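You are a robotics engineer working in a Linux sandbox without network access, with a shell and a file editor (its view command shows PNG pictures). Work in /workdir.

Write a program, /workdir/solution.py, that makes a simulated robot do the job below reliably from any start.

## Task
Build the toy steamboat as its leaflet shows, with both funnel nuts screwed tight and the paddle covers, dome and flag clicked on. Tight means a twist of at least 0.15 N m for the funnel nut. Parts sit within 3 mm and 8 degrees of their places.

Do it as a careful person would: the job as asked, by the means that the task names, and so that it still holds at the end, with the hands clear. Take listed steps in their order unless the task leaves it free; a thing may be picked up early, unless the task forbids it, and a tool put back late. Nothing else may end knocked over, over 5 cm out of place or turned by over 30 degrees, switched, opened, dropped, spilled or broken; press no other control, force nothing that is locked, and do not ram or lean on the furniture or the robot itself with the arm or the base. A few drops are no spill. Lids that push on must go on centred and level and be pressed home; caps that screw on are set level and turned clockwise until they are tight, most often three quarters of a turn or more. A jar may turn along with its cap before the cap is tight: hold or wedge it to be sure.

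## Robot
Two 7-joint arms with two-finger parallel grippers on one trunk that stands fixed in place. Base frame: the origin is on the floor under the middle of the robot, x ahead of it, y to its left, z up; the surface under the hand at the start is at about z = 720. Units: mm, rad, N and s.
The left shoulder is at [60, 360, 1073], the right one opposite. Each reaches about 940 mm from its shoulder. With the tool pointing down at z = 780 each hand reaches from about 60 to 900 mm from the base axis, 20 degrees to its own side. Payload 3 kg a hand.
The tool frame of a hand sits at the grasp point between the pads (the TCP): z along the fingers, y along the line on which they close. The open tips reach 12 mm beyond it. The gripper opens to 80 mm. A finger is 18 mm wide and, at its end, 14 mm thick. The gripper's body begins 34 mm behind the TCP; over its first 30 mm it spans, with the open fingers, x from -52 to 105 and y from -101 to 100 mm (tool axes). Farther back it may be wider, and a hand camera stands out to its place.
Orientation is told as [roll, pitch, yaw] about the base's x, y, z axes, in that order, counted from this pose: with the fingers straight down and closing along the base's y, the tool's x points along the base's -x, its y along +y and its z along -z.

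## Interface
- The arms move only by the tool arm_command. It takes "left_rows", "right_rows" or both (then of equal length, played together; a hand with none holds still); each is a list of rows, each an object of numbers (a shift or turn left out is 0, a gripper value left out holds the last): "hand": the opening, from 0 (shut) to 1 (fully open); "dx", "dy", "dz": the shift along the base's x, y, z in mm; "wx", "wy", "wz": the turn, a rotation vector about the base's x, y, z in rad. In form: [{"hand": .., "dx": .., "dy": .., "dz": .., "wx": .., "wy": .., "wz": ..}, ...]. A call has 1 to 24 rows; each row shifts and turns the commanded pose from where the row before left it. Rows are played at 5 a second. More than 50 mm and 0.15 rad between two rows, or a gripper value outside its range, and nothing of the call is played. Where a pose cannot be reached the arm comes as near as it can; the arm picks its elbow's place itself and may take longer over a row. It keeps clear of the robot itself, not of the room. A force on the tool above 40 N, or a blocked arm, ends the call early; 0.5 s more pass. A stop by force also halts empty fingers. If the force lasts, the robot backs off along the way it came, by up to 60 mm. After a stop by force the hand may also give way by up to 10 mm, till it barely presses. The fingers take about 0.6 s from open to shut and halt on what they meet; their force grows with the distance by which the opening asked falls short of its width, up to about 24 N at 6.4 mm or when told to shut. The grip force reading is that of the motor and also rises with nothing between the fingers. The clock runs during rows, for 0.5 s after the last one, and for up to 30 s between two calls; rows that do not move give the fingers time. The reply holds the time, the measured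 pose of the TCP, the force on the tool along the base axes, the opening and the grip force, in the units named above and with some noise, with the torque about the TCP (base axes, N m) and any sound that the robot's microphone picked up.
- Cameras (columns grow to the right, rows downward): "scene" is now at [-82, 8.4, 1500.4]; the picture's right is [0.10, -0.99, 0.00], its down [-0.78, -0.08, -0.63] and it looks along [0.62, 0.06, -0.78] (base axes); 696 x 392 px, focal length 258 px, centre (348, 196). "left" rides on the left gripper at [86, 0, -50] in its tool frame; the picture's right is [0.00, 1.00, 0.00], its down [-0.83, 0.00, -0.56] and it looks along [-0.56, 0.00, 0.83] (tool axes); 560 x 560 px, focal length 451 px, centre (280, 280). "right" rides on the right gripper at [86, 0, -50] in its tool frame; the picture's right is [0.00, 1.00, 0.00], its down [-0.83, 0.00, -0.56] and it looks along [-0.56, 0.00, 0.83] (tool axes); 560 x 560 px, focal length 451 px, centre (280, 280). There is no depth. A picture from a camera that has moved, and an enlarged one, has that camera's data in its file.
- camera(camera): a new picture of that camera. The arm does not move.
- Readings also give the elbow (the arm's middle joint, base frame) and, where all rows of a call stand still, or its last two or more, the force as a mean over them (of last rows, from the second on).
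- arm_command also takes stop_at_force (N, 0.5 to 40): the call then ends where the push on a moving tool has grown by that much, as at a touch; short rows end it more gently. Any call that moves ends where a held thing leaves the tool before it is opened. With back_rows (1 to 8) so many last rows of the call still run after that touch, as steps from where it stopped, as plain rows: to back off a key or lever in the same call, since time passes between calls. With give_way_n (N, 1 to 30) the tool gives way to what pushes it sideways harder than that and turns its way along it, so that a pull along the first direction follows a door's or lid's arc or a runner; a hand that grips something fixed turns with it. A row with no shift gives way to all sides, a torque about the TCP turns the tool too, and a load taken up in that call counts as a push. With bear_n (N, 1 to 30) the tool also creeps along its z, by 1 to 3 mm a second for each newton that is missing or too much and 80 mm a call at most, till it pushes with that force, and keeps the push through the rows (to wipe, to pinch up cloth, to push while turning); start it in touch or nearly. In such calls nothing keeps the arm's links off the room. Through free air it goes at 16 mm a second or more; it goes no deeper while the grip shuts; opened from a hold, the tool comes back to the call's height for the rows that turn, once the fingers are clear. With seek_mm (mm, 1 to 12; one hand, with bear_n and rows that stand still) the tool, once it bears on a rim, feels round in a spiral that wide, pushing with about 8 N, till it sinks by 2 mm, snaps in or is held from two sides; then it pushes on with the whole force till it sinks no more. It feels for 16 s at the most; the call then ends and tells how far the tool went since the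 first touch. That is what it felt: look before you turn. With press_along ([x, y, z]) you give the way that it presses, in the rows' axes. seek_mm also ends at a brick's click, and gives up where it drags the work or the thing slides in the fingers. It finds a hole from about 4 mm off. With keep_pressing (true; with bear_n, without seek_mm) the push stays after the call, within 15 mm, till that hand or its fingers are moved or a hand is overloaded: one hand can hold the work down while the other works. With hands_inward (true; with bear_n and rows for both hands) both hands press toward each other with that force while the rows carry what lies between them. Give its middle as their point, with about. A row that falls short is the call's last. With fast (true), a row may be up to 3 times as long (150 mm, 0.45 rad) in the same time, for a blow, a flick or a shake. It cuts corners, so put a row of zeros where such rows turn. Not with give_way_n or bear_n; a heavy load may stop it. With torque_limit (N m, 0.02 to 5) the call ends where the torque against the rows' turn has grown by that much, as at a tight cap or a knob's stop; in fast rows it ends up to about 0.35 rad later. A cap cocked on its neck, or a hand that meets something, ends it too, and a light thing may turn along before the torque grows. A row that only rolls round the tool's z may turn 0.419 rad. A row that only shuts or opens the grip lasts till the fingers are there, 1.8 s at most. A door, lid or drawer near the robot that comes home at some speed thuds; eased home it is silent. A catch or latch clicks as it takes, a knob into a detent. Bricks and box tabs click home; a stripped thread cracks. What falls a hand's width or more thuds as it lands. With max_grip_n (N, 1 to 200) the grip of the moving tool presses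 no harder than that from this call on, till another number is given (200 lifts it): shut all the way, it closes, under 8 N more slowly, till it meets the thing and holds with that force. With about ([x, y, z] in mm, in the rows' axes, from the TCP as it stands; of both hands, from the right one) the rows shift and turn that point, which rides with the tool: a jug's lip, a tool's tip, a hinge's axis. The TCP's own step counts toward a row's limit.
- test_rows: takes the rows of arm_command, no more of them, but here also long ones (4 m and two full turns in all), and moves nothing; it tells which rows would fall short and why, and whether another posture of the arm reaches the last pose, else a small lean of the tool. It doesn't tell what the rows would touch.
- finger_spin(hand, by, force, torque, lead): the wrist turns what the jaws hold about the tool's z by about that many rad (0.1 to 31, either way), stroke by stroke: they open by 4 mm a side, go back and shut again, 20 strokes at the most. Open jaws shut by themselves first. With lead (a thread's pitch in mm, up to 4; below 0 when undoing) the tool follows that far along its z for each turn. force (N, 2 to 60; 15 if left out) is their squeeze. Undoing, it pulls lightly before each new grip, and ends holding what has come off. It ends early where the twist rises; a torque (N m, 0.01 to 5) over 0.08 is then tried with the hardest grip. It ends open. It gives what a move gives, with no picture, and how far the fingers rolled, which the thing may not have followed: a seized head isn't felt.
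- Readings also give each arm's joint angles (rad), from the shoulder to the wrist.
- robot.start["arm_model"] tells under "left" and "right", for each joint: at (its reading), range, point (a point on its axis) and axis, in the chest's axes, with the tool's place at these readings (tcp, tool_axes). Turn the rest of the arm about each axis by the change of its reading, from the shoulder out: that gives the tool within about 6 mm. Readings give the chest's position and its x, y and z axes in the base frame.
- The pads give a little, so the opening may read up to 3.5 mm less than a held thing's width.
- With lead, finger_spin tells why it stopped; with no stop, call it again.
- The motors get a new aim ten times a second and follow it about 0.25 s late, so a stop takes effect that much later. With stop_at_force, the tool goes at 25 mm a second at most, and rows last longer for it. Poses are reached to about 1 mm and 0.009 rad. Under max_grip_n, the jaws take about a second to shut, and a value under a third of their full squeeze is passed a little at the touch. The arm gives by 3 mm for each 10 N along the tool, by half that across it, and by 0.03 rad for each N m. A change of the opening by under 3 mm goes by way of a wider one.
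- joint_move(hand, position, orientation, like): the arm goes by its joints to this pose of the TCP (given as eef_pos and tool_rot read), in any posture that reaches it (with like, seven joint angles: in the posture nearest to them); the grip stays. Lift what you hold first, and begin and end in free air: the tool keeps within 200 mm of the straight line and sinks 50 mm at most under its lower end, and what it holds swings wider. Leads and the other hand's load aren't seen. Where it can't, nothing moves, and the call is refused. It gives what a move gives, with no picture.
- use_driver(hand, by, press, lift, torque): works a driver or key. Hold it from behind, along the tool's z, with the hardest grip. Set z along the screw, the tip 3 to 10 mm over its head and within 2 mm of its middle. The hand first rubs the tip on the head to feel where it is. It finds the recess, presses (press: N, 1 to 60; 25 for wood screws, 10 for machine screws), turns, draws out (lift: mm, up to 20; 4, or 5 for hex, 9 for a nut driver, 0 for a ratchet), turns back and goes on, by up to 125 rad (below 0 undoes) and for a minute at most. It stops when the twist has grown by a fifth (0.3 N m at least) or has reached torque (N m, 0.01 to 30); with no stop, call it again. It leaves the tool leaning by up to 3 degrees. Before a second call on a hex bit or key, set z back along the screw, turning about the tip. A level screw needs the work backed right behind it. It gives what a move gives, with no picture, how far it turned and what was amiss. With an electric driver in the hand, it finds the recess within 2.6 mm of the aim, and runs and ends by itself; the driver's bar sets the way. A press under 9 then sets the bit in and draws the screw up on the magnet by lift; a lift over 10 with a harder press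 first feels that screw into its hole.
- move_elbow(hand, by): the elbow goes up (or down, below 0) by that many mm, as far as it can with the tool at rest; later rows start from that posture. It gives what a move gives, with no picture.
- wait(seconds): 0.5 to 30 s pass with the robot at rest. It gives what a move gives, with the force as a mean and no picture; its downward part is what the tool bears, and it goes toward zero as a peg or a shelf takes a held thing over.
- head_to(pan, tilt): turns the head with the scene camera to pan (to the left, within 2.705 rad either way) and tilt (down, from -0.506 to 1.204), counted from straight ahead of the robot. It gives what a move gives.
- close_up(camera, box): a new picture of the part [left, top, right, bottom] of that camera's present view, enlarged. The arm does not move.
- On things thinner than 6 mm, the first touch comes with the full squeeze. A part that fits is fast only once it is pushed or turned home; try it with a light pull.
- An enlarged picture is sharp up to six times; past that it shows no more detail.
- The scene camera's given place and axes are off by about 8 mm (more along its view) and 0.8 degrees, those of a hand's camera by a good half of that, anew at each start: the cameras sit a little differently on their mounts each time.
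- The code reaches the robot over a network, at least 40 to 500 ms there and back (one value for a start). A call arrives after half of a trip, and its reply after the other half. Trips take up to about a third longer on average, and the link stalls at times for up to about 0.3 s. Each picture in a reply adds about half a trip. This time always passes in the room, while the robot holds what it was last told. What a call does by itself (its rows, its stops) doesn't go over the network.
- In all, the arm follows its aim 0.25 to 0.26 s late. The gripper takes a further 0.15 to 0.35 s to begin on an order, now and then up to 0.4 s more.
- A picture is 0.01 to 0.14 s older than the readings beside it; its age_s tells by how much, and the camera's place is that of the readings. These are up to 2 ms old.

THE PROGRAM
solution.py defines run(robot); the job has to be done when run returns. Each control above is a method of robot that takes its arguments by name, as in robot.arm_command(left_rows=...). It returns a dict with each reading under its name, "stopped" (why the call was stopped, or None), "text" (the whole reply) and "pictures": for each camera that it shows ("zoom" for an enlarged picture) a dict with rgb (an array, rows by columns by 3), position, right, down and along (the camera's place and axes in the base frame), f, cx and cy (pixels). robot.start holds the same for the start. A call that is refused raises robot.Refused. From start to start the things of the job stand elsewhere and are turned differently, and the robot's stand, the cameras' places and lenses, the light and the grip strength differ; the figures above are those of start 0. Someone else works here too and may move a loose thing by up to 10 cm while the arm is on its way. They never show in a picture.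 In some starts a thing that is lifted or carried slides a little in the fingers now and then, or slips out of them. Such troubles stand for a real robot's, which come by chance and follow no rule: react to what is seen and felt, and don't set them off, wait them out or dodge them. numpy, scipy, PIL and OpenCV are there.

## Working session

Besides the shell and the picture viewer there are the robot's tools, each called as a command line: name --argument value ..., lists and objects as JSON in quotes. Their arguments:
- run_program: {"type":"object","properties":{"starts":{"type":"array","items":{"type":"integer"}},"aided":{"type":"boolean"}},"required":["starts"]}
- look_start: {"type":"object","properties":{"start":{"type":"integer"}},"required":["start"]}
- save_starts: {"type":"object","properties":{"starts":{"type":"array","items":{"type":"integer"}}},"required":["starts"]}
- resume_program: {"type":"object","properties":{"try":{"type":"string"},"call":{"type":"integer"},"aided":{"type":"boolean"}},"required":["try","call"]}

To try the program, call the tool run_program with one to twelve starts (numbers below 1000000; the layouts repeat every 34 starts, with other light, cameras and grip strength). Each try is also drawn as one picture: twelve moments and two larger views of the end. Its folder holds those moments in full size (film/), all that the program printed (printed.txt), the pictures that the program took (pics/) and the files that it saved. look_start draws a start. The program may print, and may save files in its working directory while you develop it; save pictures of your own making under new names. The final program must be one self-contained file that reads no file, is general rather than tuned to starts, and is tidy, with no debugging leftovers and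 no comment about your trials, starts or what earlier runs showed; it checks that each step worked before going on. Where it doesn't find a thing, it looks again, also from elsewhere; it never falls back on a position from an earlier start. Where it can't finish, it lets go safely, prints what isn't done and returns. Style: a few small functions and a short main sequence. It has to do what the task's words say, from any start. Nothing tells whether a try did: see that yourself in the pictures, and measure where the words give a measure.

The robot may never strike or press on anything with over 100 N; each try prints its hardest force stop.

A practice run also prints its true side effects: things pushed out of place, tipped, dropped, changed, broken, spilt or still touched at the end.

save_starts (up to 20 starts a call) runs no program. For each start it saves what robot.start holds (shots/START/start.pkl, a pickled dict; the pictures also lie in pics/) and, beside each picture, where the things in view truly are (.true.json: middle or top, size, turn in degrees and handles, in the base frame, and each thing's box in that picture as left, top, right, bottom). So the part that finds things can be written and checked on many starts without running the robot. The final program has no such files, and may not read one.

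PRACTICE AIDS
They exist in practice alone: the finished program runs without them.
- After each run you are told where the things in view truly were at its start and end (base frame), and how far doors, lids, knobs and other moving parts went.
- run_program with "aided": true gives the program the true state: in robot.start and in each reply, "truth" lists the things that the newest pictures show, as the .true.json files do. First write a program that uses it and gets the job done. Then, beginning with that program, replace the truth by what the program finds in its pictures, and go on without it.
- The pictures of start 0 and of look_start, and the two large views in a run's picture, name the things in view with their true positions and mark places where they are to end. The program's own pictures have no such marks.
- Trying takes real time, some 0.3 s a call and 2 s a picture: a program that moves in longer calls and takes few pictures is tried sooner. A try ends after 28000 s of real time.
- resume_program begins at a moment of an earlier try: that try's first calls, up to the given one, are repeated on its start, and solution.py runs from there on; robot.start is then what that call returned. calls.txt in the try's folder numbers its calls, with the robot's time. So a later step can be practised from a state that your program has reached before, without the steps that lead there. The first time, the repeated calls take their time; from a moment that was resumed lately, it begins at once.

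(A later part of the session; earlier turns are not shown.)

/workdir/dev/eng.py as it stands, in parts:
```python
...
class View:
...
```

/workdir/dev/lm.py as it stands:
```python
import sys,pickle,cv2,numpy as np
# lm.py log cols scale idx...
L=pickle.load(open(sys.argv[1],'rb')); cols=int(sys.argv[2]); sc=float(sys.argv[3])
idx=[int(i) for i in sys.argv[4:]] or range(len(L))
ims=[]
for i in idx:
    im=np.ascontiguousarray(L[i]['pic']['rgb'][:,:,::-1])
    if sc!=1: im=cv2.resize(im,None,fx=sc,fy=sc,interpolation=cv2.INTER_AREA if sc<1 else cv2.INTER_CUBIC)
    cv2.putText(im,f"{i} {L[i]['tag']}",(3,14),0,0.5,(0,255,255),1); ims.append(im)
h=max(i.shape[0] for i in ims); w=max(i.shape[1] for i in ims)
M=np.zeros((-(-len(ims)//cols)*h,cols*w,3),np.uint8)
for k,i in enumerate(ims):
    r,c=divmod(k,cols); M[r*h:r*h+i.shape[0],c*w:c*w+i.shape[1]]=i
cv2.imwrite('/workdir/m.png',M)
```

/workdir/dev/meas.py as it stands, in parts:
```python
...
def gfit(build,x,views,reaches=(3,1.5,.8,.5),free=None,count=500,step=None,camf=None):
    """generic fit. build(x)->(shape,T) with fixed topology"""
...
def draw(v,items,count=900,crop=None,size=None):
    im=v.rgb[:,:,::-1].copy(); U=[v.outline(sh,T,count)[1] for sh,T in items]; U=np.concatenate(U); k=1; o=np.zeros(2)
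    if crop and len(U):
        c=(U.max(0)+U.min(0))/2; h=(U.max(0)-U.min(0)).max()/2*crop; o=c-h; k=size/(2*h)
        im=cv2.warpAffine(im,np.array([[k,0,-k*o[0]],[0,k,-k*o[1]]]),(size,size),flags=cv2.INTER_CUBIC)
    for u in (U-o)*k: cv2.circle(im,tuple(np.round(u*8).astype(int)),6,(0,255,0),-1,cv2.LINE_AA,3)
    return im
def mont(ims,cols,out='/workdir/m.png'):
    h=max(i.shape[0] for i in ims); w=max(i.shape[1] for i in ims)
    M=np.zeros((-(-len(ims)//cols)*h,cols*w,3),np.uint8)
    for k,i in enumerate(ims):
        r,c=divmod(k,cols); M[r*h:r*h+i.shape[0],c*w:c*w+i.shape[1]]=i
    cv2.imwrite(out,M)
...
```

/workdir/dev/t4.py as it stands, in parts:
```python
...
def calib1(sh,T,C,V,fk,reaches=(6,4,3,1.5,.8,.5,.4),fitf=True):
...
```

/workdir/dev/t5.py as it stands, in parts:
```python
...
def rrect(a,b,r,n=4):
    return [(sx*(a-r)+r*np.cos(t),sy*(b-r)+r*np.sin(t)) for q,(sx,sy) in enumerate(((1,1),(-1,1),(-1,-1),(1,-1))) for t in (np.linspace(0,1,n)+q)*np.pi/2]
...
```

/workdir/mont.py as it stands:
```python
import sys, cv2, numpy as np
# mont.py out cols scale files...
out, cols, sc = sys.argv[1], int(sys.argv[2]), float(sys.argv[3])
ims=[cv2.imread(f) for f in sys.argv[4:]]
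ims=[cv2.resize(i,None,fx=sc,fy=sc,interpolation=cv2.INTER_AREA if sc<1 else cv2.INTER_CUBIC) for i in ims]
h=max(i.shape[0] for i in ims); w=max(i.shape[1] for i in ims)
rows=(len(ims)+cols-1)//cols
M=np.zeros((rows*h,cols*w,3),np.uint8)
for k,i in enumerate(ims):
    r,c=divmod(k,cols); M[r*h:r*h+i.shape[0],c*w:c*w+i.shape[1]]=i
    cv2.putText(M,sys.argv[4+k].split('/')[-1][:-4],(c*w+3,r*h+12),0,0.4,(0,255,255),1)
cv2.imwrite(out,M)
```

View /workdir/m.png

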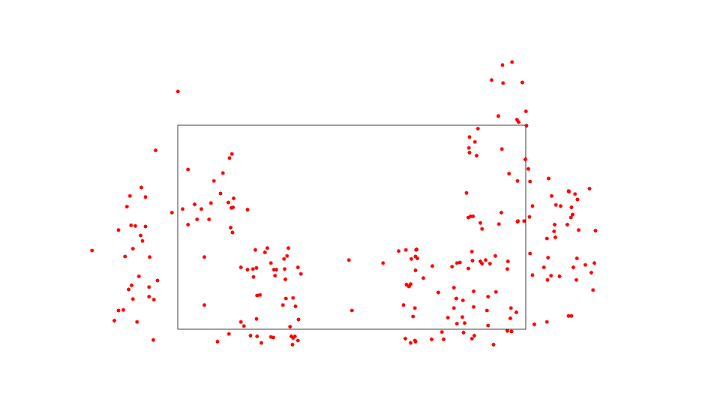

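run_program --starts '[34,35,36,37,38,39,41,42,43,45]' --aided true

```text
start 34: the program ran to its end; ended at 12 s after 13 calls; force stops 0; side effects: none; picture: runs/010_start34/film.png
truly, at the start (base frame, mm): ballast weight middle [431.0, -114.0, 740.0], turned -81.0 degrees; steamboat cabin middle [495.0, 65.0, 743.0], turned -88.0 degrees; cabin roof middle [411.0, 60.0, 741.0], turned -90.0 degrees; steamboat funnel middle [361.0, 150.0, 737.0], turned 162.0 degrees; paddle wheel middle [500.0, 306.0, 759.0], turned -90.0 degrees; steamboat funnel middle [394.0, 456.0, 737.0], turned 0.0 degrees; paddle wheel middle [420.0, 306.0, 759.0], turned -90.0 degrees; steamboat wheelhouse middle [359.0, 284.0, 748.0], turned -77.0 degrees; steamboat mast middle [680.0, -190.0, 768.0], turned -90.0 degrees; orange lifebuoy middle [420.0, -26.0, 734.0], turned 83.0 degrees; white lifebuoy middle [445.0, -342.0, 725.0], turned -175.0 degrees; purple lifebuoy middle [566.0, -306.0, 725.0], turned 128.0 degrees; duck captain middle [790.0, -193.0, 741.0], turned 107.0 degrees; funnel nut middle [479.0, 186.0, 736.0], turned -76.0 degrees; paddle cover middle [554.0, 333.0, 741.0], turned -86.0 degrees; funnel nut middle [373.0, -126.0, 733.0], turned -131.0 degrees
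truly, at the end (base frame, mm): ballast weight middle [431.0, -114.0, 740.0], turned -81.0 degrees; steamboat cabin middle [495.0, 65.0, 743.0], turned -88.0 degrees; cabin roof middle [411.0, 60.0, 741.0], turned -90.0 degrees; steamboat funnel middle [361.0, 150.0, 737.0], turned 162.0 degrees; paddle wheel middle [500.0, 306.0, 759.0], turned -90.0 degrees; steamboat funnel middle [394.0, 456.0, 737.0], turned 0.0 degrees; paddle wheel middle [420.0, 306.0, 759.0], turned -90.0 degrees; steamboat wheelhouse middle [359.0, 284.0, 748.0], turned -77.0 degrees; steamboat mast middle [680.0, -190.0, 768.0], turned -90.0 degrees; orange lifebuoy middle [420.0, -26.0, 734.0], turned 83.0 degrees; white lifebuoy middle [445.0, -342.0, 725.0], turned -175.0 degrees; purple lifebuoy middle [566.0, -306.0, 725.0], turned 128.0 degrees; duck captain middle [790.0, -193.0, 741.0], turned 107.0 degrees; funnel nut middle [479.0, 186.0, 736.0], turned -76.0 degrees; paddle cover middle [554.0, 333.0, 741.0], turned -86.0 degrees; funnel nut middle [373.0, -126.0, 733.0], turned -131.0 degrees

start 35: the program ran to its end; ended at 10 s after 13 calls; force stops 0; side effects: none; picture: runs/010_start35/film.png
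truly, at the start (base frame, mm): ballast weight middle [624.0, -136.0, 740.0], turned 21.0 degrees; steamboat cabin middle [445.0, 65.0, 743.0], turned -88.0 degrees; cabin roof middle [361.0, 60.0, 741.0], turned -90.0 degrees; steamboat funnel middle [413.0, 171.0, 746.0], turned -30.0 degrees; paddle wheel middle [450.0, 306.0, 759.0], turned -90.0 degrees; steamboat funnel middle [316.0, 191.0, 737.0], turned 13.0 degrees; paddle wheel middle [370.0, 306.0, 759.0], turned -90.0 degrees; steamboat wheelhouse middle [550.0, 404.0, 744.0], turned -83.0 degrees; steamboat mast middle [630.0, -190.0, 768.0], turned -90.0 degrees; orange lifebuoy middle [517.0, -236.0, 732.0], turned 67.0 degrees; white lifebuoy middle [448.0, -49.0, 734.0], turned -138.0 degrees; purple lifebuoy middle [399.0, -110.0, 734.0], turned 90.0 degrees; duck captain middle [693.0, -230.0, 741.0], turned 105.0 degrees; funnel nut middle [313.0, -93.0, 727.0], turned -161.0 degrees; paddle cover middle [540.0, 295.0, 741.0], turned -86.0 degrees; funnel nut middle [448.0, -315.0, 727.0], turned 44.0 degrees
truly, at the end (base frame, mm): ballast weight middle [624.0, -136.0, 740.0], turned 21.0 degrees; steamboat cabin middle [445.0, 65.0, 743.0], turned -88.0 degrees; cabin roof middle [361.0, 60.0, 741.0], turned -90.0 degrees; steamboat funnel middle [413.0, 171.0, 746.0], turned -30.0 degrees; paddle wheel middle [450.0, 306.0, 759.0], turned -90.0 degrees; steamboat funnel middle [316.0, 191.0, 737.0], turned 13.0 degrees; paddle wheel middle [370.0, 306.0, 759.0], turned -90.0 degrees; steamboat wheelhouse middle [550.0, 404.0, 744.0], turned -83.0 degrees; steamboat mast middle [630.0, -190.0, 768.0], turned -90.0 degrees; orange lifebuoy middle [517.0, -236.0, 732.0], turned 67.0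 degrees; white lifebuoy middle [448.0, -49.0, 734.0], turned -138.0 degrees; purple lifebuoy middle [399.0, -110.0, 734.0], turned 90.0 degrees; duck captain middle [693.0, -230.0, 741.0], turned 105.0 degrees; funnel nut middle [313.0, -93.0, 727.0], turned -161.0 degrees; paddle cover middle [540.0, 295.0, 741.0], turned -86.0 degrees; funnel nut middle [448.0, -315.0, 727.0], turned 44.0 degrees

start 36: the program ran to its end; ended at 13 s after 13 calls; force stops 0; side effects: none; picture: runs/010_start36/film.png
truly, at the start (base frame, mm): ballast weight middle [770.0, -241.0, 731.0], turned 48.0 degrees; steamboat cabin middle [417.0, 174.0, 743.0], turned 172.0 degrees; cabin roof middle [361.0, 10.0, 741.0], turned -90.0 degrees; steamboat funnel middle [307.0, -88.0, 737.0], turned 86.0 degrees; paddle wheel middle [450.0, 256.0, 759.0], turned -90.0 degrees; steamboat funnel middle [411.0, 334.0, 737.0], turned -3.0 degrees; paddle wheel middle [370.0, 256.0, 759.0], turned -90.0 degrees; steamboat wheelhouse middle [596.0, 283.0, 753.0], turned -7.0 degrees; steamboat mast middle [630.0, -240.0, 768.0], turned -90.0 degrees; orange lifebuoy middle [349.0, -150.0, 734.0], turned -138.0 degrees; white lifebuoy middle [443.0, -250.0, 734.0], turned -27.0 degrees; purple lifebuoy middle [552.0, -323.0, 725.0], turned 41.0 degrees; duck captain middle [440.0, -394.0, 741.0], turned -19.0 degrees; funnel nut middle [404.0, -81.0, 736.0], turned -78.0 degrees; paddle cover middle [513.0, 268.0, 741.0], turned 81.0 degrees; funnel nut middle [459.0, -190.0, 736.0], turned 91.0 degrees
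truly, at the end (base frame, mm): ballast weight middle [770.0, -241.0, 731.0], turned 48.0 degrees; steamboat cabin middle [417.0, 174.0, 743.0], turned 172.0 degrees; cabin roof middle [361.0, 10.0, 741.0], turned -90.0 degrees; steamboat funnel middle [307.0, -88.0, 737.0], turned 86.0 degrees; paddle wheel middle [450.0, 256.0, 759.0], turned -90.0 degrees; steamboat funnel middle [411.0, 334.0, 737.0], turned -3.0 degrees; paddle wheel middle [370.0, 256.0, 759.0], turned -90.0 degrees; steamboat wheelhouse middle [596.0, 283.0, 753.0], turned -7.0 degrees; steamboat mast middle [630.0, -240.0, 768.0], turned -90.0 degrees; orange lifebuoy middle [349.0, -150.0, 734.0], turned -138.0 degrees; white lifebuoy middle [443.0, -250.0, 734.0], turned -27.0 degrees; purple lifebuoy middle [552.0, -323.0, 725.0], turned 41.0 degrees; duck captain middle [440.0, -394.0, 741.0], turned -19.0 degrees; funnel nut middle [404.0, -81.0, 736.0], turned -78.0 degrees; paddle cover middle [513.0, 268.0, 741.0], turned 81.0 degrees; funnel nut middle [459.0, -190.0, 736.0], turned 91.0 degrees

start 37: the program ran to its end; ended at 10 s after 13 calls; force stops 0; side effects: none; picture: runs/010_start37/film.png
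truly, at the start (base frame, mm): ballast weight middle [474.0, -339.0, 731.0], turned 48.0 degrees; steamboat cabin middle [495.0, 65.0, 743.0], turned -88.0 degrees; cabin roof middle [411.0, 60.0, 741.0], turned -90.0 degrees; steamboat funnel middle [515.0, 201.0, 746.0], turned 39.0 degrees; paddle wheel middle [500.0, 306.0, 759.0], turned -90.0 degrees; steamboat funnel middle [472.0, 145.0, 746.0], turned -102.0 degrees; paddle wheel middle [420.0, 306.0, 759.0], turned -90.0 degrees; steamboat wheelhouse middle [549.0, 262.0, 753.0], turned 105.0 degrees; steamboat mast middle [680.0, -190.0, 768.0], turned -90.0 degrees; orange lifebuoy middle [510.0, -18.0, 734.0], turned 11.0 degrees; white lifebuoy middle [596.0, -316.0, 725.0], turned -81.0 degrees; purple lifebuoy middle [692.0, -145.0, 734.0], turned -25.0 degrees; duck captain middle [408.0, -214.0, 750.0], turned -174.0 degrees; funnel nut middle [390.0, -128.0, 736.0], turned -48.0 degrees; paddle cover middle [665.0, 264.0, 741.0], turned -40.0 degrees; funnel nut middle [483.0, -260.0, 727.0], turned -59.0 degrees
truly, at the end (base frame, mm): ballast weight middle [474.0, -339.0, 731.0], turned 48.0 degrees; steamboat cabin middle [495.0, 65.0, 743.0], turned -88.0 degrees; cabin roof middle [411.0, 60.0, 741.0], turned -90.0 degrees; steamboat funnel middle [515.0, 201.0, 746.0], turned 39.0 degrees; paddle wheel middle [500.0, 306.0, 759.0], turned -90.0 degrees; steamboat funnel middle [472.0, 145.0, 746.0], turned -102.0 degrees; paddle wheel middle [420.0, 306.0, 759.0], turned -90.0 degrees; steamboat wheelhouse middle [549.0, 262.0, 753.0], turned 105.0 degrees; steamboat mast middle [680.0, -190.0, 768.0], turned -90.0 degrees; orange lifebuoy middle [510.0, -18.0, 734.0], turned 11.0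 degrees; white lifebuoy middle [596.0, -316.0, 725.0], turned -81.0 degrees; purple lifebuoy middle [692.0, -145.0, 734.0], turned -25.0 degrees; duck captain middle [408.0, -214.0, 750.0], turned -174.0 degrees; funnel nut middle [390.0, -128.0, 736.0], turned -48.0 degrees; paddle cover middle [665.0, 264.0, 741.0], turned -40.0 degrees; funnel nut middle [483.0, -260.0, 727.0], turned -59.0 degrees

start 38: the program ran to its end; ended at 8 s after 13 calls; force stops 0; side effects: none; picture: runs/010_start38/film.png
truly, at the start (base frame, mm): ballast weight middle [402.0, -351.0, 731.0], turned -52.0 degrees; steamboat cabin middle [495.0, 15.0, 743.0], turned -88.0 degrees; cabin roof middle [411.0, 10.0, 741.0], turned -90.0 degrees; steamboat funnel middle [527.0, 359.0, 737.0], turned -80.0 degrees; paddle wheel middle [500.0, 256.0, 759.0], turned -90.0 degrees; steamboat funnel middle [563.0, 248.0, 746.0], turned -179.0 degrees; paddle wheel middle [420.0, 256.0, 759.0], turned -90.0 degrees; steamboat wheelhouse middle [490.0, 145.0, 753.0], turned -90.0 degrees; steamboat mast middle [680.0, -240.0, 768.0], turned -90.0 degrees; orange lifebuoy middle [462.0, -316.0, 725.0], turned -175.0 degrees; white lifebuoy middle [431.0, 120.0, 734.0], turned -72.0 degrees; purple lifebuoy middle [545.0, -368.0, 725.0], turned 93.0 degrees; duck captain middle [513.0, -98.0, 750.0], turned -151.0 degrees; funnel nut middle [484.0, -157.0, 736.0], turned -154.0 degrees; paddle cover middle [411.0, 399.0, 732.0], turned -138.0 degrees; funnel nut middle [455.0, -88.0, 736.0], turned -167.0 degrees
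truly, at the end (base frame, mm): ballast weight middle [402.0, -351.0, 731.0], turned -52.0 degrees; steamboat cabin middle [495.0, 15.0, 743.0], turned -88.0 degrees; cabin roof middle [411.0, 10.0, 741.0], turned -90.0 degrees; steamboat funnel middle [527.0, 359.0, 737.0], turned -80.0 degrees; paddle wheel middle [500.0, 256.0, 759.0], turned -90.0 degrees; steamboat funnel middle [563.0, 248.0, 746.0], turned -179.0 degrees; paddle wheel middle [420.0, 256.0, 759.0], turned -90.0 degrees; steamboat wheelhouse middle [490.0, 145.0, 753.0], turned -90.0 degrees; steamboat mast middle [680.0, -240.0, 768.0], turned -90.0 degrees; orange lifebuoy middle [462.0, -316.0, 725.0], turned -175.0 degrees; white lifebuoy middle [431.0, 120.0, 734.0], turned -72.0 degrees; purple lifebuoy middle [545.0, -368.0, 725.0], turned 93.0 degrees; duck captain middle [513.0, -98.0, 750.0], turned -151.0 degrees; funnel nut middle [484.0, -157.0, 736.0], turned -154.0 degrees; paddle cover middle [411.0, 399.0, 732.0], turned -138.0 degrees; funnel nut middle [455.0, -88.0, 736.0], turned -167.0 degrees

start 39: the program ran to its end; ended at 13 s after 13 calls; force stops 0; side effects: none; picture: runs/010_start39/film.png
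truly, at the start (base frame, mm): ballast weight middle [577.0, -316.0, 740.0], turned 147.0 degrees; steamboat cabin middle [445.0, -35.0, 743.0], turned -88.0 degrees; cabin roof middle [361.0, -40.0, 741.0], turned -90.0 degrees; steamboat funnel middle [465.0, 66.0, 746.0], turned -44.0 degrees; paddle wheel middle [450.0, 206.0, 759.0], turned -90.0 degrees; steamboat funnel middle [418.0, 315.0, 737.0], turned -144.0 degrees; paddle wheel middle [370.0, 206.0, 759.0], turned -90.0 degrees; steamboat wheelhouse middle [541.0, 166.0, 753.0], turned -107.0 degrees; steamboat mast middle [630.0, -290.0, 768.0], turned -90.0 degrees; orange lifebuoy middle [537.0, -380.0, 725.0], turned -83.0 degrees; white lifebuoy middle [309.0, -146.0, 725.0], turned 160.0 degrees; purple lifebuoy middle [392.0, -280.0, 734.0], turned -171.0 degrees; duck captain middle [507.0, -254.0, 750.0], turned -20.0 degrees; funnel nut middle [370.0, 75.0, 736.0], turned 174.0 degrees; paddle cover middle [726.0, 250.0, 732.0], turned 179.0 degrees; funnel nut middle [420.0, -341.0, 732.0], turned -8.0 degrees
truly, at the end (base frame, mm): ballast weight middle [577.0, -316.0, 740.0], turned 147.0 degrees; steamboat cabin middle [445.0, -35.0, 743.0], turned -88.0 degrees; cabin roof middle [361.0, -40.0, 741.0], turned -90.0 degrees; steamboat funnel middle [465.0, 66.0, 746.0], turned -44.0 degrees; paddle wheel middle [450.0, 206.0, 759.0], turned -90.0 degrees; steamboat funnel middle [418.0, 315.0, 737.0], turned -144.0 degrees; paddle wheel middle [370.0, 206.0, 759.0], turned -90.0 degrees; steamboat wheelhouse middle [541.0, 166.0, 753.0], turned -107.0 degrees; steamboat mast middle [630.0, -290.0, 768.0], turned -90.0 degrees; orange lifebuoy middle [537.0, -380.0, 725.0],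 turned -83.0 degrees; white lifebuoy middle [309.0, -146.0, 725.0], turned 160.0 degrees; purple lifebuoy middle [392.0, -280.0, 734.0], turned -171.0 degrees; duck captain middle [507.0, -254.0, 750.0], turned -20.0 degrees; funnel nut middle [370.0, 75.0, 736.0], turned 174.0 degrees; paddle cover middle [726.0, 250.0, 732.0], turned 179.0 degrees; funnel nut middle [420.0, -341.0, 732.0], turned -8.0 degrees

start 41: the program ran to its end; ended at 8 s after 13 calls; force stops 0; side effects: none; picture: runs/010_start41/film.png
truly, at the start (base frame, mm): ballast weight middle [634.0, -184.0, 731.0], turned -132.0 degrees; steamboat cabin middle [395.0, 65.0, 743.0], turned -88.0 degrees; cabin roof middle [311.0, 60.0, 741.0], turned -90.0 degrees; steamboat funnel middle [466.0, -134.0, 746.0], turned -71.0 degrees; paddle wheel middle [400.0, 306.0, 759.0], turned -90.0 degrees; steamboat funnel middle [292.0, 245.0, 746.0], turned -176.0 degrees; paddle wheel middle [320.0, 306.0, 759.0], turned -90.0 degrees; steamboat wheelhouse middle [346.0, 432.0, 744.0], turned -5.0 degrees; steamboat mast middle [580.0, -190.0, 768.0], turned -90.0 degrees; orange lifebuoy middle [402.0, -179.0, 734.0], turned 123.0 degrees; white lifebuoy middle [315.0, -205.0, 734.0], turned -137.0 degrees; purple lifebuoy middle [433.0, -280.0, 725.0], turned 82.0 degrees; duck captain middle [582.0, -135.0, 750.0], turned -140.0 degrees; funnel nut middle [267.0, 195.0, 732.0], turned 78.0 degrees; paddle cover middle [379.0, 190.0, 741.0], turned 73.0 degrees; funnel nut middle [391.0, -120.0, 736.0], turned -43.0 degrees
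truly, at the end (base frame, mm): ballast weight middle [634.0, -184.0, 731.0], turned -132.0 degrees; steamboat cabin middle [395.0, 65.0, 743.0], turned -88.0 degrees; cabin roof middle [311.0, 60.0, 741.0], turned -90.0 degrees; steamboat funnel middle [466.0, -134.0, 746.0], turned -71.0 degrees; paddle wheel middle [400.0, 306.0, 759.0], turned -90.0 degrees; steamboat funnel middle [292.0, 245.0, 746.0], turned -176.0 degrees; paddle wheel middle [320.0, 306.0, 759.0], turned -90.0 degrees; steamboat wheelhouse middle [346.0, 432.0, 744.0], turned -5.0 degrees; steamboat mast middle [580.0, -190.0, 768.0], turned -90.0 degrees; orange lifebuoy middle [402.0, -179.0, 734.0], turned 123.0 degrees; white lifebuoy middle [315.0, -205.0, 734.0], turned -137.0 degrees; purple lifebuoy middle [433.0, -280.0, 725.0], turned 82.0 degrees; duck captain middle [582.0, -135.0, 750.0], turned -140.0 degrees; funnel nut middle [267.0, 195.0, 732.0], turned 78.0 degrees; paddle cover middle [379.0, 190.0, 741.0], turned 73.0 degrees; funnel nut middle [391.0, -120.0, 736.0], turned -43.0 degrees

start 42: the program ran to its end; ended at 10 s after 13 calls; force stops 0; side effects: none; picture: runs/010_start42/film.png
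truly, at the start (base frame, mm): ballast weight middle [383.0, 200.0, 740.0], turned 176.0 degrees; steamboat cabin middle [393.0, -104.0, 743.0], turned -87.0 degrees; cabin roof middle [311.0, 110.0, 741.0], turned -90.0 degrees; steamboat funnel middle [268.0, 205.0, 737.0], turned 46.0 degrees; paddle wheel middle [400.0, 356.0, 759.0], turned -90.0 degrees; steamboat funnel middle [441.0, 309.0, 746.0], turned 178.0 degrees; paddle wheel middle [320.0, 356.0, 759.0], turned -90.0 degrees; steamboat wheelhouse middle [301.0, 8.0, 753.0], turned -13.0 degrees; steamboat mast middle [580.0, -140.0, 768.0], turned -90.0 degrees; orange lifebuoy middle [454.0, -228.0, 725.0], turned -126.0 degrees; white lifebuoy middle [368.0, -236.0, 725.0], turned -118.0 degrees; purple lifebuoy middle [547.0, -184.0, 733.0], turned -17.0 degrees; duck captain middle [695.0, -123.0, 741.0], turned 113.0 degrees; funnel nut middle [514.0, -286.0, 727.0], turned -94.0 degrees; paddle cover middle [484.0, 485.0, 732.0], turned 66.0 degrees; funnel nut middle [378.0, 4.0, 736.0], turned 37.0 degrees
truly, at the end (base frame, mm): ballast weight middle [383.0, 200.0, 740.0], turned 176.0 degrees; steamboat cabin middle [393.0, -104.0, 743.0], turned -87.0 degrees; cabin roof middle [311.0, 110.0, 741.0], turned -90.0 degrees; steamboat funnel middle [268.0, 205.0, 737.0], turned 46.0 degrees; paddle wheel middle [400.0, 356.0, 759.0], turned -90.0 degrees; steamboat funnel middle [441.0, 309.0, 746.0], turned 178.0 degrees; paddle wheel middle [320.0, 356.0, 759.0], turned -90.0 degrees; steamboat wheelhouse middle [301.0, 8.0, 753.0], turned -13.0 degrees; steamboat mast middle [580.0, -140.0, 768.0], turned -90.0 degrees; orange lifebuoy middle [454.0, -228.0, 725.0], turned -126.0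 degrees; white lifebuoy middle [368.0, -236.0, 725.0], turned -118.0 degrees; purple lifebuoy middle [547.0, -184.0, 733.0], turned -17.0 degrees; duck captain middle [695.0, -123.0, 741.0], turned 113.0 degrees; funnel nut middle [514.0, -286.0, 727.0], turned -94.0 degrees; paddle cover middle [484.0, 485.0, 732.0], turned 66.0 degrees; funnel nut middle [378.0, 4.0, 736.0], turned 37.0 degrees

start 43: the program ran to its end; ended at 10 s after 13 calls; force stops 0; side effects: none; picture: runs/010_start43/film.png
truly, at the start (base frame, mm): ballast weight middle [531.0, -134.0, 740.0], turned -44.0 degrees; steamboat cabin middle [545.0, 65.0, 743.0], turned -88.0 degrees; cabin roof middle [461.0, 60.0, 741.0], turned -90.0 degrees; steamboat funnel middle [722.0, 260.0, 746.0], turned 28.0 degrees; paddle wheel middle [550.0, 306.0, 759.0], turned -90.0 degrees; steamboat funnel middle [480.0, 425.0, 737.0], turned 69.0 degrees; paddle wheel middle [470.0, 306.0, 759.0], turned -90.0 degrees; steamboat wheelhouse middle [533.0, 245.0, 753.0], turned 89.0 degrees; steamboat mast middle [730.0, -190.0, 768.0], turned -90.0 degrees; orange lifebuoy middle [467.0, -143.0, 734.0], turned 82.0 degrees; white lifebuoy middle [659.0, -302.0, 725.0], turned 176.0 degrees; purple lifebuoy middle [581.0, -265.0, 725.0], turned 29.0 degrees; duck captain middle [535.0, -74.0, 750.0], turned 12.0 degrees; funnel nut middle [465.0, -45.0, 736.0], turned -90.0 degrees; paddle cover middle [632.0, 261.0, 741.0], turned 18.0 degrees; funnel nut middle [414.0, -140.0, 727.0], turned -96.0 degrees
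truly, at the end (base frame, mm): ballast weight middle [531.0, -134.0, 740.0], turned -44.0 degrees; steamboat cabin middle [545.0, 65.0, 743.0], turned -88.0 degrees; cabin roof middle [461.0, 60.0, 741.0], turned -90.0 degrees; steamboat funnel middle [722.0, 260.0, 746.0], turned 28.0 degrees; paddle wheel middle [550.0, 306.0, 759.0], turned -90.0 degrees; steamboat funnel middle [480.0, 425.0, 737.0], turned 69.0 degrees; paddle wheel middle [470.0, 306.0, 759.0], turned -90.0 degrees; steamboat wheelhouse middle [533.0, 245.0, 753.0], turned 89.0 degrees; steamboat mast middle [730.0, -190.0, 768.0], turned -90.0 degrees; orange lifebuoy middle [467.0, -143.0, 734.0], turned 82.0 degrees; white lifebuoy middle [659.0, -302.0, 725.0], turned 176.0 degrees; purple lifebuoy middle [581.0, -265.0, 725.0], turned 29.0 degrees; duck captain middle [535.0, -74.0, 750.0], turned 12.0 degrees; funnel nut middle [465.0, -45.0, 736.0], turned -90.0 degrees; paddle cover middle [632.0, 261.0, 741.0], turned 18.0 degrees; funnel nut middle [414.0, -140.0, 727.0], turned -96.0 degrees

start 45: the program ran to its end; ended at 9 s after 13 calls; force stops 0; side effects: none; picture: runs/010_start45/film.png
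truly, at the start (base frame, mm): ballast weight middle [825.0, -157.0, 731.0], turned -176.0 degrees; steamboat cabin middle [495.0, 115.0, 743.0], turned -88.0 degrees; cabin roof middle [411.0, 110.0, 741.0], turned -90.0 degrees; steamboat funnel middle [412.0, 491.0, 737.0], turned -47.0 degrees; paddle wheel middle [500.0, 356.0, 759.0], turned -90.0 degrees; steamboat funnel middle [678.0, 437.0, 737.0], turned 42.0 degrees; paddle wheel middle [420.0, 356.0, 759.0], turned -90.0 degrees; steamboat wheelhouse middle [480.0, 222.0, 753.0], turned -57.0 degrees; steamboat mast middle [680.0, -140.0, 768.0], turned -90.0 degrees; orange lifebuoy middle [605.0, -262.0, 725.0], turned 133.0 degrees; white lifebuoy middle [568.0, -92.0, 734.0], turned -106.0 degrees; purple lifebuoy middle [560.0, -177.0, 734.0], turned 168.0 degrees; duck captain middle [544.0, -296.0, 741.0], turned -11.0 degrees; funnel nut middle [669.0, -98.0, 736.0], turned 133.0 degrees; paddle cover middle [514.0, 475.0, 732.0], turned -21.0 degrees; funnel nut middle [368.0, 211.0, 732.0], turned 81.0 degrees
truly, at the end (base frame, mm): ballast weight middle [825.0, -157.0, 731.0], turned -176.0 degrees; steamboat cabin middle [495.0, 115.0, 743.0], turned -88.0 degrees; cabin roof middle [411.0, 110.0, 741.0], turned -90.0 degrees; steamboat funnel middle [412.0, 491.0, 737.0], turned -47.0 degrees; paddle wheel middle [500.0, 356.0, 759.0], turned -90.0 degrees; steamboat funnel middle [678.0, 437.0, 737.0], turned 42.0 degrees; paddle wheel middle [420.0, 356.0, 759.0], turned -90.0 degrees; steamboat wheelhouse middle [480.0, 222.0, 753.0], turned -57.0 degrees; steamboat mast middle [680.0, -140.0, 768.0], turned -90.0 degrees; orange lifebuoy middle [605.0, -262.0, 725.0], turned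 133.0 degrees; white lifebuoy middle [568.0, -92.0, 734.0], turned -106.0 degrees; purple lifebuoy middle [560.0, -177.0, 734.0], turned 168.0 degrees; duck captain middle [544.0, -296.0, 741.0], turned -11.0 degrees; funnel nut middle [669.0, -98.0, 736.0], turned 133.0 degrees; paddle cover middle [514.0, 475.0, 732.0], turned -21.0 degrees; funnel nut middle [368.0, 211.0, 732.0], turned 81.0 degrees
```

```bash
cd /workdir && python dev/lm.py runs/010_start42/log.pkl 3 0.75 3 5 7 2 4 6 0 1
```

```text
(no output)
```

View /workdir/m.png

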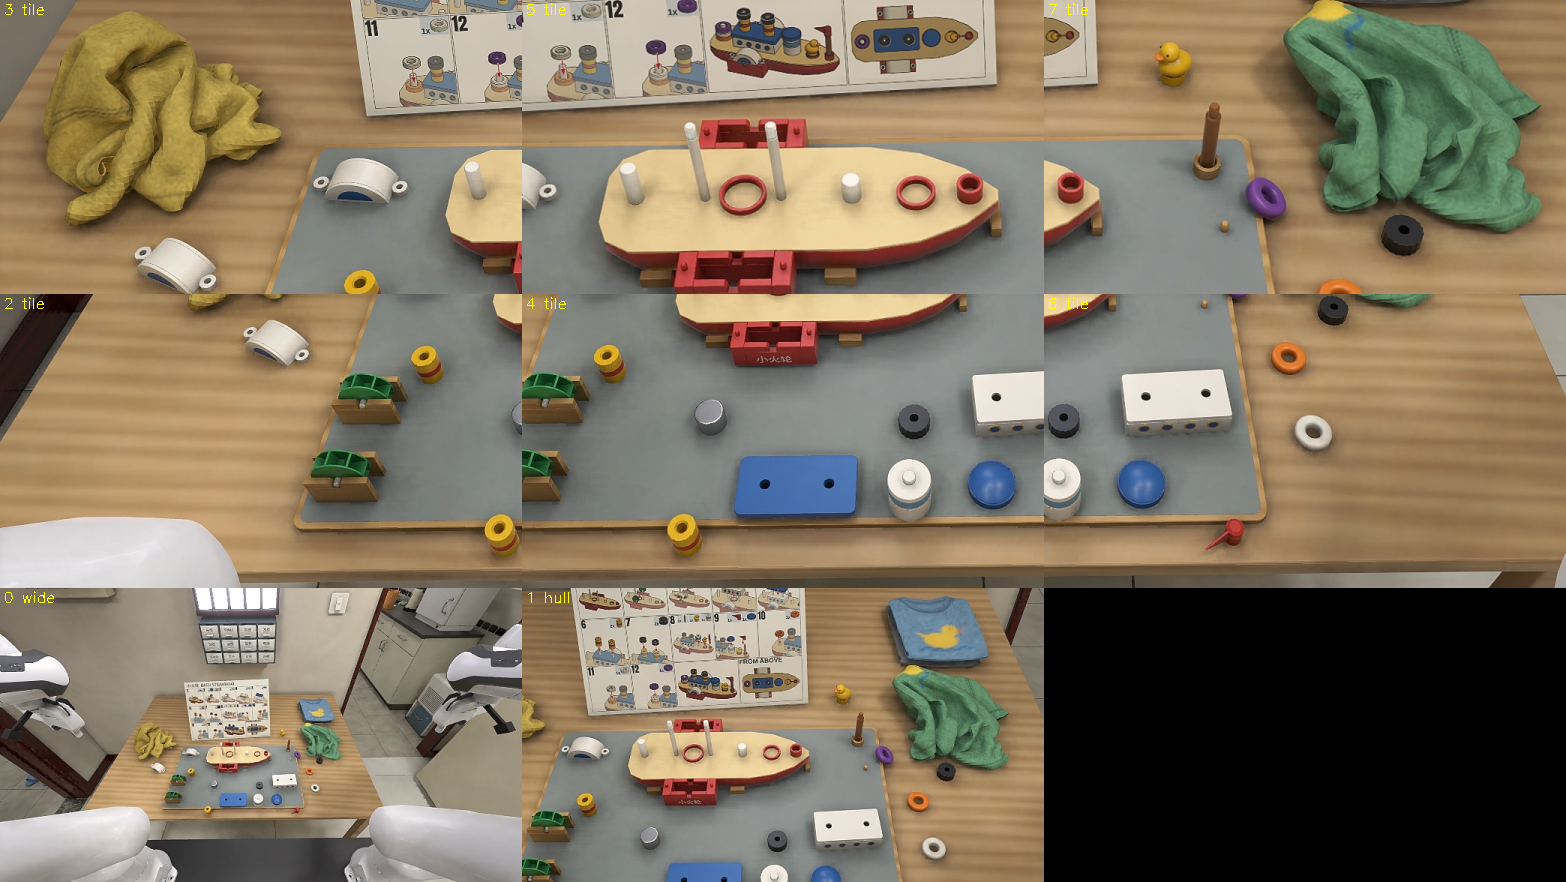

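```bash
mkdir -p /workdir/src && cd /workdir
cat > src/a_geom.py <<'E'
"""Builds the toy steamboat.

Every part has a small mesh model that is fitted to the edges and colours of the pictures. All places are told in
the hull's frame (x to the bow, z up, origin on the deck in the ballast ring), to which each camera is calibrated.
The hand's frame has its origin at the TCP, z toward the wrist, y along the jaws and the camera on its -x side.
"""
from dataclasses import dataclass
from functools import cached_property
from itertools import product

import cv2
import numpy as np
from numpy.linalg import inv, norm
from scipy.spatial.transform import Rotation

# ---------------------------------------------------------------- poses and meshes

UP = np.array([0.0, 0.0, 1.0])


def pose(p=(0, 0, 0), R=np.eye(3)):
    T = np.eye(4)
    T[:3, :3], T[:3, 3] = R, p
    return T


def shift(x=0, y=0, z=0):
    return pose((x, y, z))


def turn(axis, degrees):
    return pose(R=Rotation.from_euler(axis, degrees, degrees=True).as_matrix())


def nudge(step):
    """The pose of a shift and a rotation vector."""
    return pose(step[:3], Rotation.from_rotvec(step[3:]).as_matrix())


def step_of(T):
    return np.r_[T[:3, 3], Rotation.from_matrix(T[:3, :3]).as_rotvec()]


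def apply(T, points):
    return np.asarray(points, float) @ T[:3, :3].T + T[:3, 3]


def unit(v):
    return v / (norm(v, axis=-1, keepdims=True) + 1e-12)


def angle(a, b):
    return np.degrees(np.arccos(np.clip(a @ b, -1, 1)))


def loft(rings, paints):
    """Triangles, and their paints, between successive closed rings of points."""
    paints = [paints] * len(rings) if isinstance(paints, str) else paints
    faces, colours = [], []
    for a, b, paint in zip(rings, rings[1:], paints):
        a2, b2 = np.roll(a, -1, 0), np.roll(b, -1, 0)
        faces += [np.stack([a, a2, b2], 1), np.stack([a, b2, b], 1)]
        colours += [paint] * 2 * len(a)
    return np.concatenate(faces), np.array(colours)


def lathe(profile, paints, x=0, y=0, sides=24):
    a = np.arange(sides) * 2 * np.pi / sides
    k = 2 / (1 + np.cos(np.pi / sides))
    return loft([np.c_[x + k * r * np.cos(a), y + k * r * np.sin(a), np.full(sides, z)] for r, z in profile], paints)


def post(x, y, r, z0, z1, paint, chamfer=1.0):
    return lathe([(r, z0), (r, z1 - chamfer), (r - chamfer, z1), (0, z1)], paint, x, y, 16)


def ring(x, y, outer, inner, z0, z1, paint):
    return lathe([(inner, z0), (outer, z0), (outer, z1), (inner, z1), (inner, z0)], paint, x, y)


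def prism(outline, z0, z1, paints):
    outline = np.array(outline, float)
    middle = outline * 0 + outline.mean(0)
    levels = (middle, z0), (outline, z0), (outline, z1), (middle, z1)
    return loft([np.c_[corners, np.full(len(corners), z)] for corners, z in levels], paints)


def box(x0, x1, y0, y1, z0, z1, paints):
    return prism([(x0, y0), (x1, y0), (x1, y1), (x0, y1)], z0, z1, paints)


def rounded(x, y, r):
    """The outline of a rectangle with round corners."""
    corners = enumerate([(x - r, y - r), (r - x, y - r), (r - x, r - y), (x - r, r - y)])
    return [(u + r * np.cos(a), v + r * np.sin(a)) for k, (u, v) in corners for a in (k + np.arange(4) / 3) * np.pi / 2]


def ball(centre, radii, paint, sides=18):
    a = np.linspace(0, np.pi, sides // 2 + 1)
    faces, paints = lathe(list(zip(np.sin(a), -np.cos(a))), paint, sides=sides)
    return faces * radii + centre, paints


def moved(piece, T):
    return apply(T, piece[0]), piece[1]


class Shape:
    """A painted triangle mesh."""

    def __init__(self, *pieces):
        faces, paints, edges = [], [], []
        for triangles, colours in pieces:
            solid = norm(np.cross(triangles[:, 1] - triangles[:, 0], triangles[:, 2] - triangles[:, 0]), axis=1) > 1e-6
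            owner = {}
            for i, corners in enumerate(np.round(triangles[solid], 4) + 0.0, len(faces)):
                for k in range(3):
                    a, b = tuple(corners[k]), tuple(corners[k - 2])
                    if (b, a) in owner:
                        edges.append((a, b, i, owner[b, a]))
                    owner[a, b] = i
            faces += list(triangles[solid])
            paints += list(colours[solid])
        self.faces, self.paints = np.array(faces), np.array(paints)
        cross = np.cross(self.faces[:, 1] - self.faces[:, 0], self.faces[:, 2] - self.faces[:, 0])
        self.normals, self.areas = unit(cross), norm(cross, axis=1) / 2
        self.ends, self.sides = np.array([e[:2] for e in edges]), np.array([e[2:] for e in edges])
        i, j = self.sides.T
        self.sharp = ((self.normals[i] * self.normals[j]).sum(1) < 0.75) | (self.paints[i] != self.paints[j])
        self.corners = np.unique(self.faces.reshape(-1, 3).round(3), axis=0)
        self.middle = (self.corners.min(0) + self.corners.max(0)) / 2
        self.radius = norm(self.corners - self.middle, axis=1).max()

    def spots(self, count):
        """Points spread evenly over the surface, and the faces that they lie on."""
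        n = np.arange(count) + 0.5
        face = np.searchsorted(np.cumsum(self.areas), n / count * self.areas.sum())
        u, v = np.sqrt(n * 0.7548777 % 1)[:, None], (n * 0.5698403 % 1)[:, None]
        a, b, c = self.faces[face].transpose(1, 0, 2)
        return a + u * (b - a) + u * v * (c - b), face

    @cached_property
    def cloud(self):
        return np.r_[self.corners, self.spots(int(self.areas.sum() / 20))[0]]

    def facing(self, eye):
        return ((eye - self.faces[:, 0]) * self.normals).sum(1) > 0

    def hides(self, eye, points):
        """Which of the points the shape hides from the eye."""
        front = self.facing(eye)
        faces, rays = (self.faces[front] - eye).astype(np.float32), (points - eye).astype(np.float32)
        walls = np.cross(np.roll(faces, -1, 1), faces)
        i, j = np.nonzero((rays @ walls[:, 0].T >= 0) & (rays @ walls[:, 1].T >= 0) & (rays @ walls[:, 2].T >= 0))
        normals = self.normals[front][j]
        share = (faces[j, 0] * normals).sum(1) / (rays[i] * normals).sum(1)
        hidden = np.zeros(len(points), bool)
        hidden[i[(1 - share) * norm(rays[i], axis=1) > 0.8]] = True
        return hidden

    def outline(self, eye, count):
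        """Points on the edges that the eye sees, and the directions of these edges."""
        a, b = self.facing(eye)[self.sides].T
        ends = self.ends[(a != b) | (self.sharp & a)]
        way = ends[:, 1] - ends[:, 0]
        length = norm(np.cross(way, unit(ends[:, 0] - eye)), axis=1) + 1e-9
        along = (np.arange(count) + 0.5) / count * length.sum()
        k = np.searchsorted(np.cumsum(length), along)
        points = ends[k, 1] - way[k] * ((np.cumsum(length)[k] - along) / length[k])[:, None]
        seen = ~self.hides(eye, points)
        return points[seen], unit(way[k][seen])


E
cat > dev/fix.py <<'E'
# measure the fixtures with scene tiles and hand views
from t4 import *
from t5 import rrect
def load(run):
    L=pickle.load(open(f'/workdir/runs/{run}/log.pkl','rb')); O=L[-1]['O']; out=[]
    groups=[[l for l in L[:-1] if l['hand']==h and l['tag']!='wide'] for h in ('right','left')]
    for g in groups:
        V=[View(l['pic']) for l in g]; best=None
        T=pose(O,turn('z',-90)); T,C,fk=calib1(sh,T,np.eye(4),V,1,reaches=(10,8,6,4,3,1.5,.8,.5,.4))
        for v in V: v.T=inv(T)@v.T
        out+=V
    return out
V=sum((load(f'008_start{s}') for s in (6,10,14,19)),[])
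pickle.dump(V,open('/tmp/handviews.pkl','wb'))
E
cd dev && python fix.py
```

```text
calib 0.601 0.353 [627.09  96.04 764.41] [  0.01   0.11 -89.91] [ 5.82 -1.19  1.43] [11.68  3.5  -2.24] 0.9992953359701665
calib 0.426 0.376 [628.74  94.22 762.46] [ -0.16   0.15 -90.26] [2.36 1.06 5.89] [-0.32 -5.19 -3.53] 1.0012345081148064
calib 0.635 0.301 [528.3   46.06 764.08] [ -0.12   0.1  -90.14] [ 3.66 -0.04  4.43] [4.87 0.78 6.24] 1.00132165421738
calib 0.647 0.284 [526.6   45.13 763.52] [ -0.09   0.   -90.25] [5.6  0.6  8.14] [-3.9   2.92  9.14] 0.9983038080031088
calib 0.650 0.311 [628.74  -4.42 763.89] [ -0.05   0.02 -90.1 ] [ 2.   -3.83 -7.23] [-7.16  2.45  2.15] 1.0019112735139244
calib 0.627 0.291 [627.05  -4.59 763.33] [ -0.08   0.04 -90.26] [-0.31  0.97 13.  ] [2.51 4.6  0.11] 0.9998362321370154
calib 0.625 0.342 [627.75  -3.59 764.07] [ -0.12   0.09 -90.14] [-0.75 -1.85  5.54] [ 0.93 -9.1   2.75] 1.0014388916984591
calib 0.649 0.301 [626.87  -5.64 762.61] [ -0.12  -0.05 -89.74] [ 2.1   1.78 -6.13] [-5.    1.49 -7.83] 0.9991195822809212
```

```bash
cd /workdir/dev && cat > fix2.py <<'E'
from t4 import *
from t5 import rrect
import t5
V=pickle.load(open('/tmp/handviews.pkl','rb'))
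V=V[:4]+V[8:]
for v in V: v.blockers=[(sh,np.eye(4))]
def board(x0,x1,y0,y1,m,z):
    c=np.array([(x0+x1)/2,(y0+y1)/2]); a,b=(x1-x0)/2,(y1-y0)/2
    return Shape(prism(np.array(rrect(a,b,12))+c,-44,z,'wood'),prism(np.array(rrect(a-m,b-m,7))+c,z-.5,z+.02,'grey'))
x,q=gfit(lambda x:(board(*x),np.eye(4)),[-254,326,-248,92,5,-35],V,(3,2,1,.7),count=1500); print(x,q)
B=board(*x)
def stands(X,Y1,Y2,a,g,w,z):
    return Shape(*[box(X-a,X+a,*sorted((Y+g*s,Y+w*s)),-35,z,'wood') for Y in (Y1,Y2) for s in (1,-1)])
x,q=gfit(lambda x:(stands(*x),np.eye(4)),[-210,-128,-208,28,9.5,15.5,.8],V,(3,2,1,.7),count=400); print(x,q)
St=stands(*x)
TH=pose((629.2,95.9,764.4),turn('z',-90))
W=t5.V[14:16]
for v in W: v.T=inv(TH)@v.T
def holder(X,Y,r,ri,h): return Shape(lathe([(r,-35),(r,h),(ri,h),(ri,-35)],'wood',(X,Y,0)))
x,q=gfit(lambda x:(holder(*x),np.eye(4)),[286,52,10,6.6,-23],W,(3,2,1,.7),count=400); print(x,q)
Ho=holder(*x)
I=np.eye(4)
ims=[draw(V[k],[(B,I),(St,I),(Ho,I)],1200) for k in (1,2,6,9)]+[draw(v,[(Ho,I)],200) for v in W]
mont([cv2.resize(i,(480,480)) for i in ims],3)
E
python fix2.py
```

```text
[-250.19  323.55 -247.24   91.36    5.15  -35.81] (np.float64(0.5464523793567853), np.float64(0.40521546249904095))
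[-209.82 -127.88 -207.96   27.73    9.23   15.48   -0.01] (np.float64(0.35011322111979776), np.float64(0.4710262311860543))
[284.37  51.91  10.2    6.93 -24.57] (np.float64(0.43761302608006164), np.float64(0.20493429622657858))
```

View /workdir/m.png

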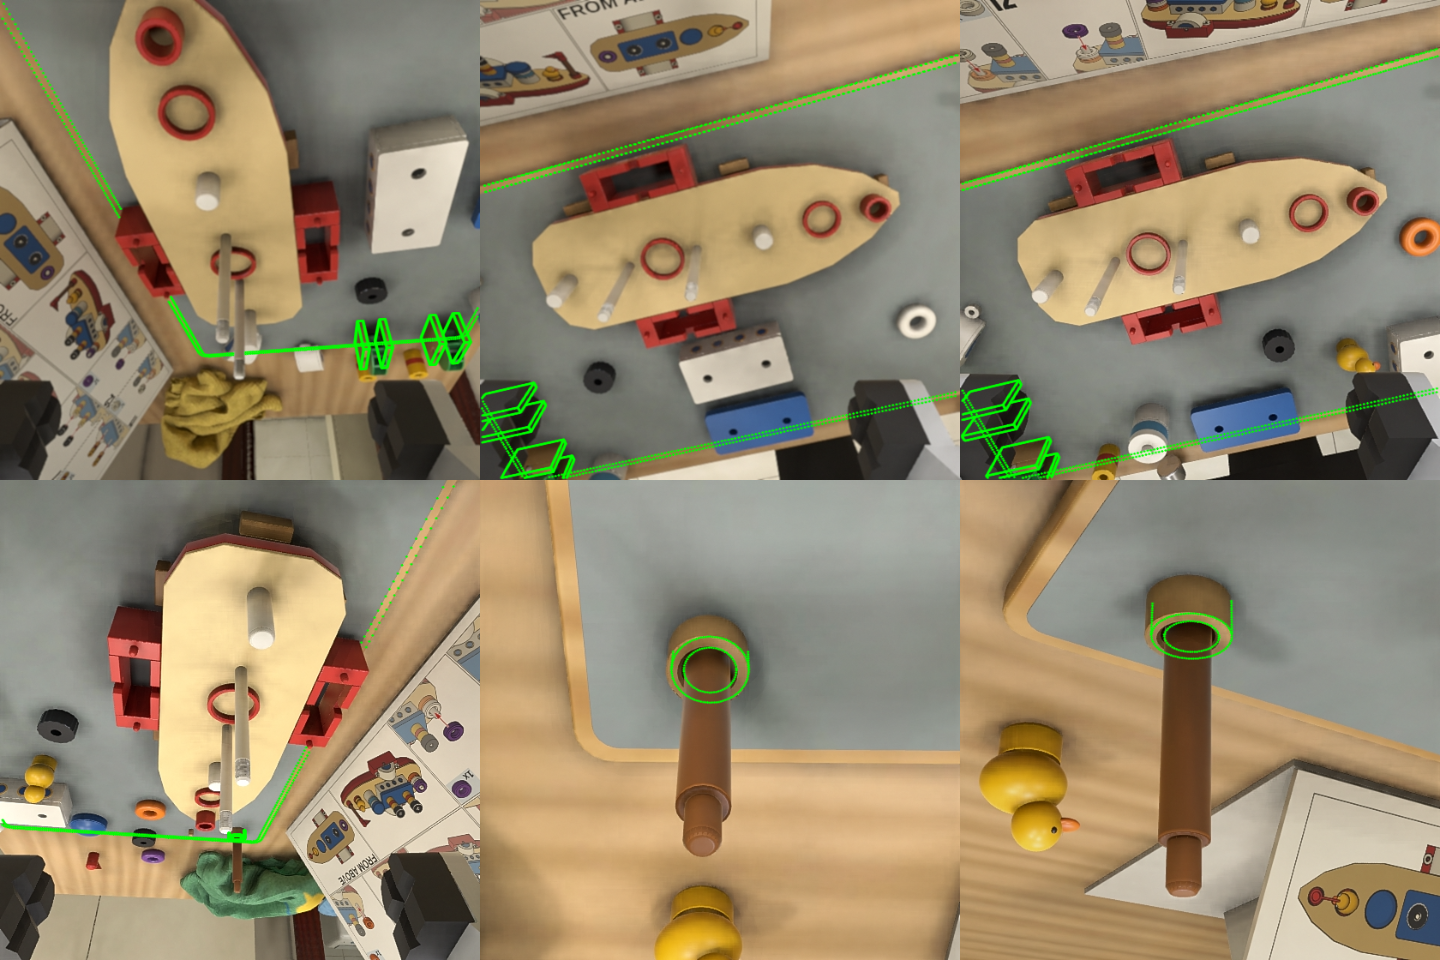

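```bash
cd /workdir && F=($(ls runs/006_start0/pics/*_zoom.png)); python mont.py m.png 6 0.46 ${F[1]} ${F[3]} ${F[5]} ${F[6]} ${F[12]} ${F[17]} ${F[19]} ${F[21]} ${F[22]} ${F[23]} ${F[24]} ${F[25]} ${F[26]} ${F[27]} ${F[28]} ${F[29]} ${F[30]} ${F[31]}
```

```text
(no output)
```

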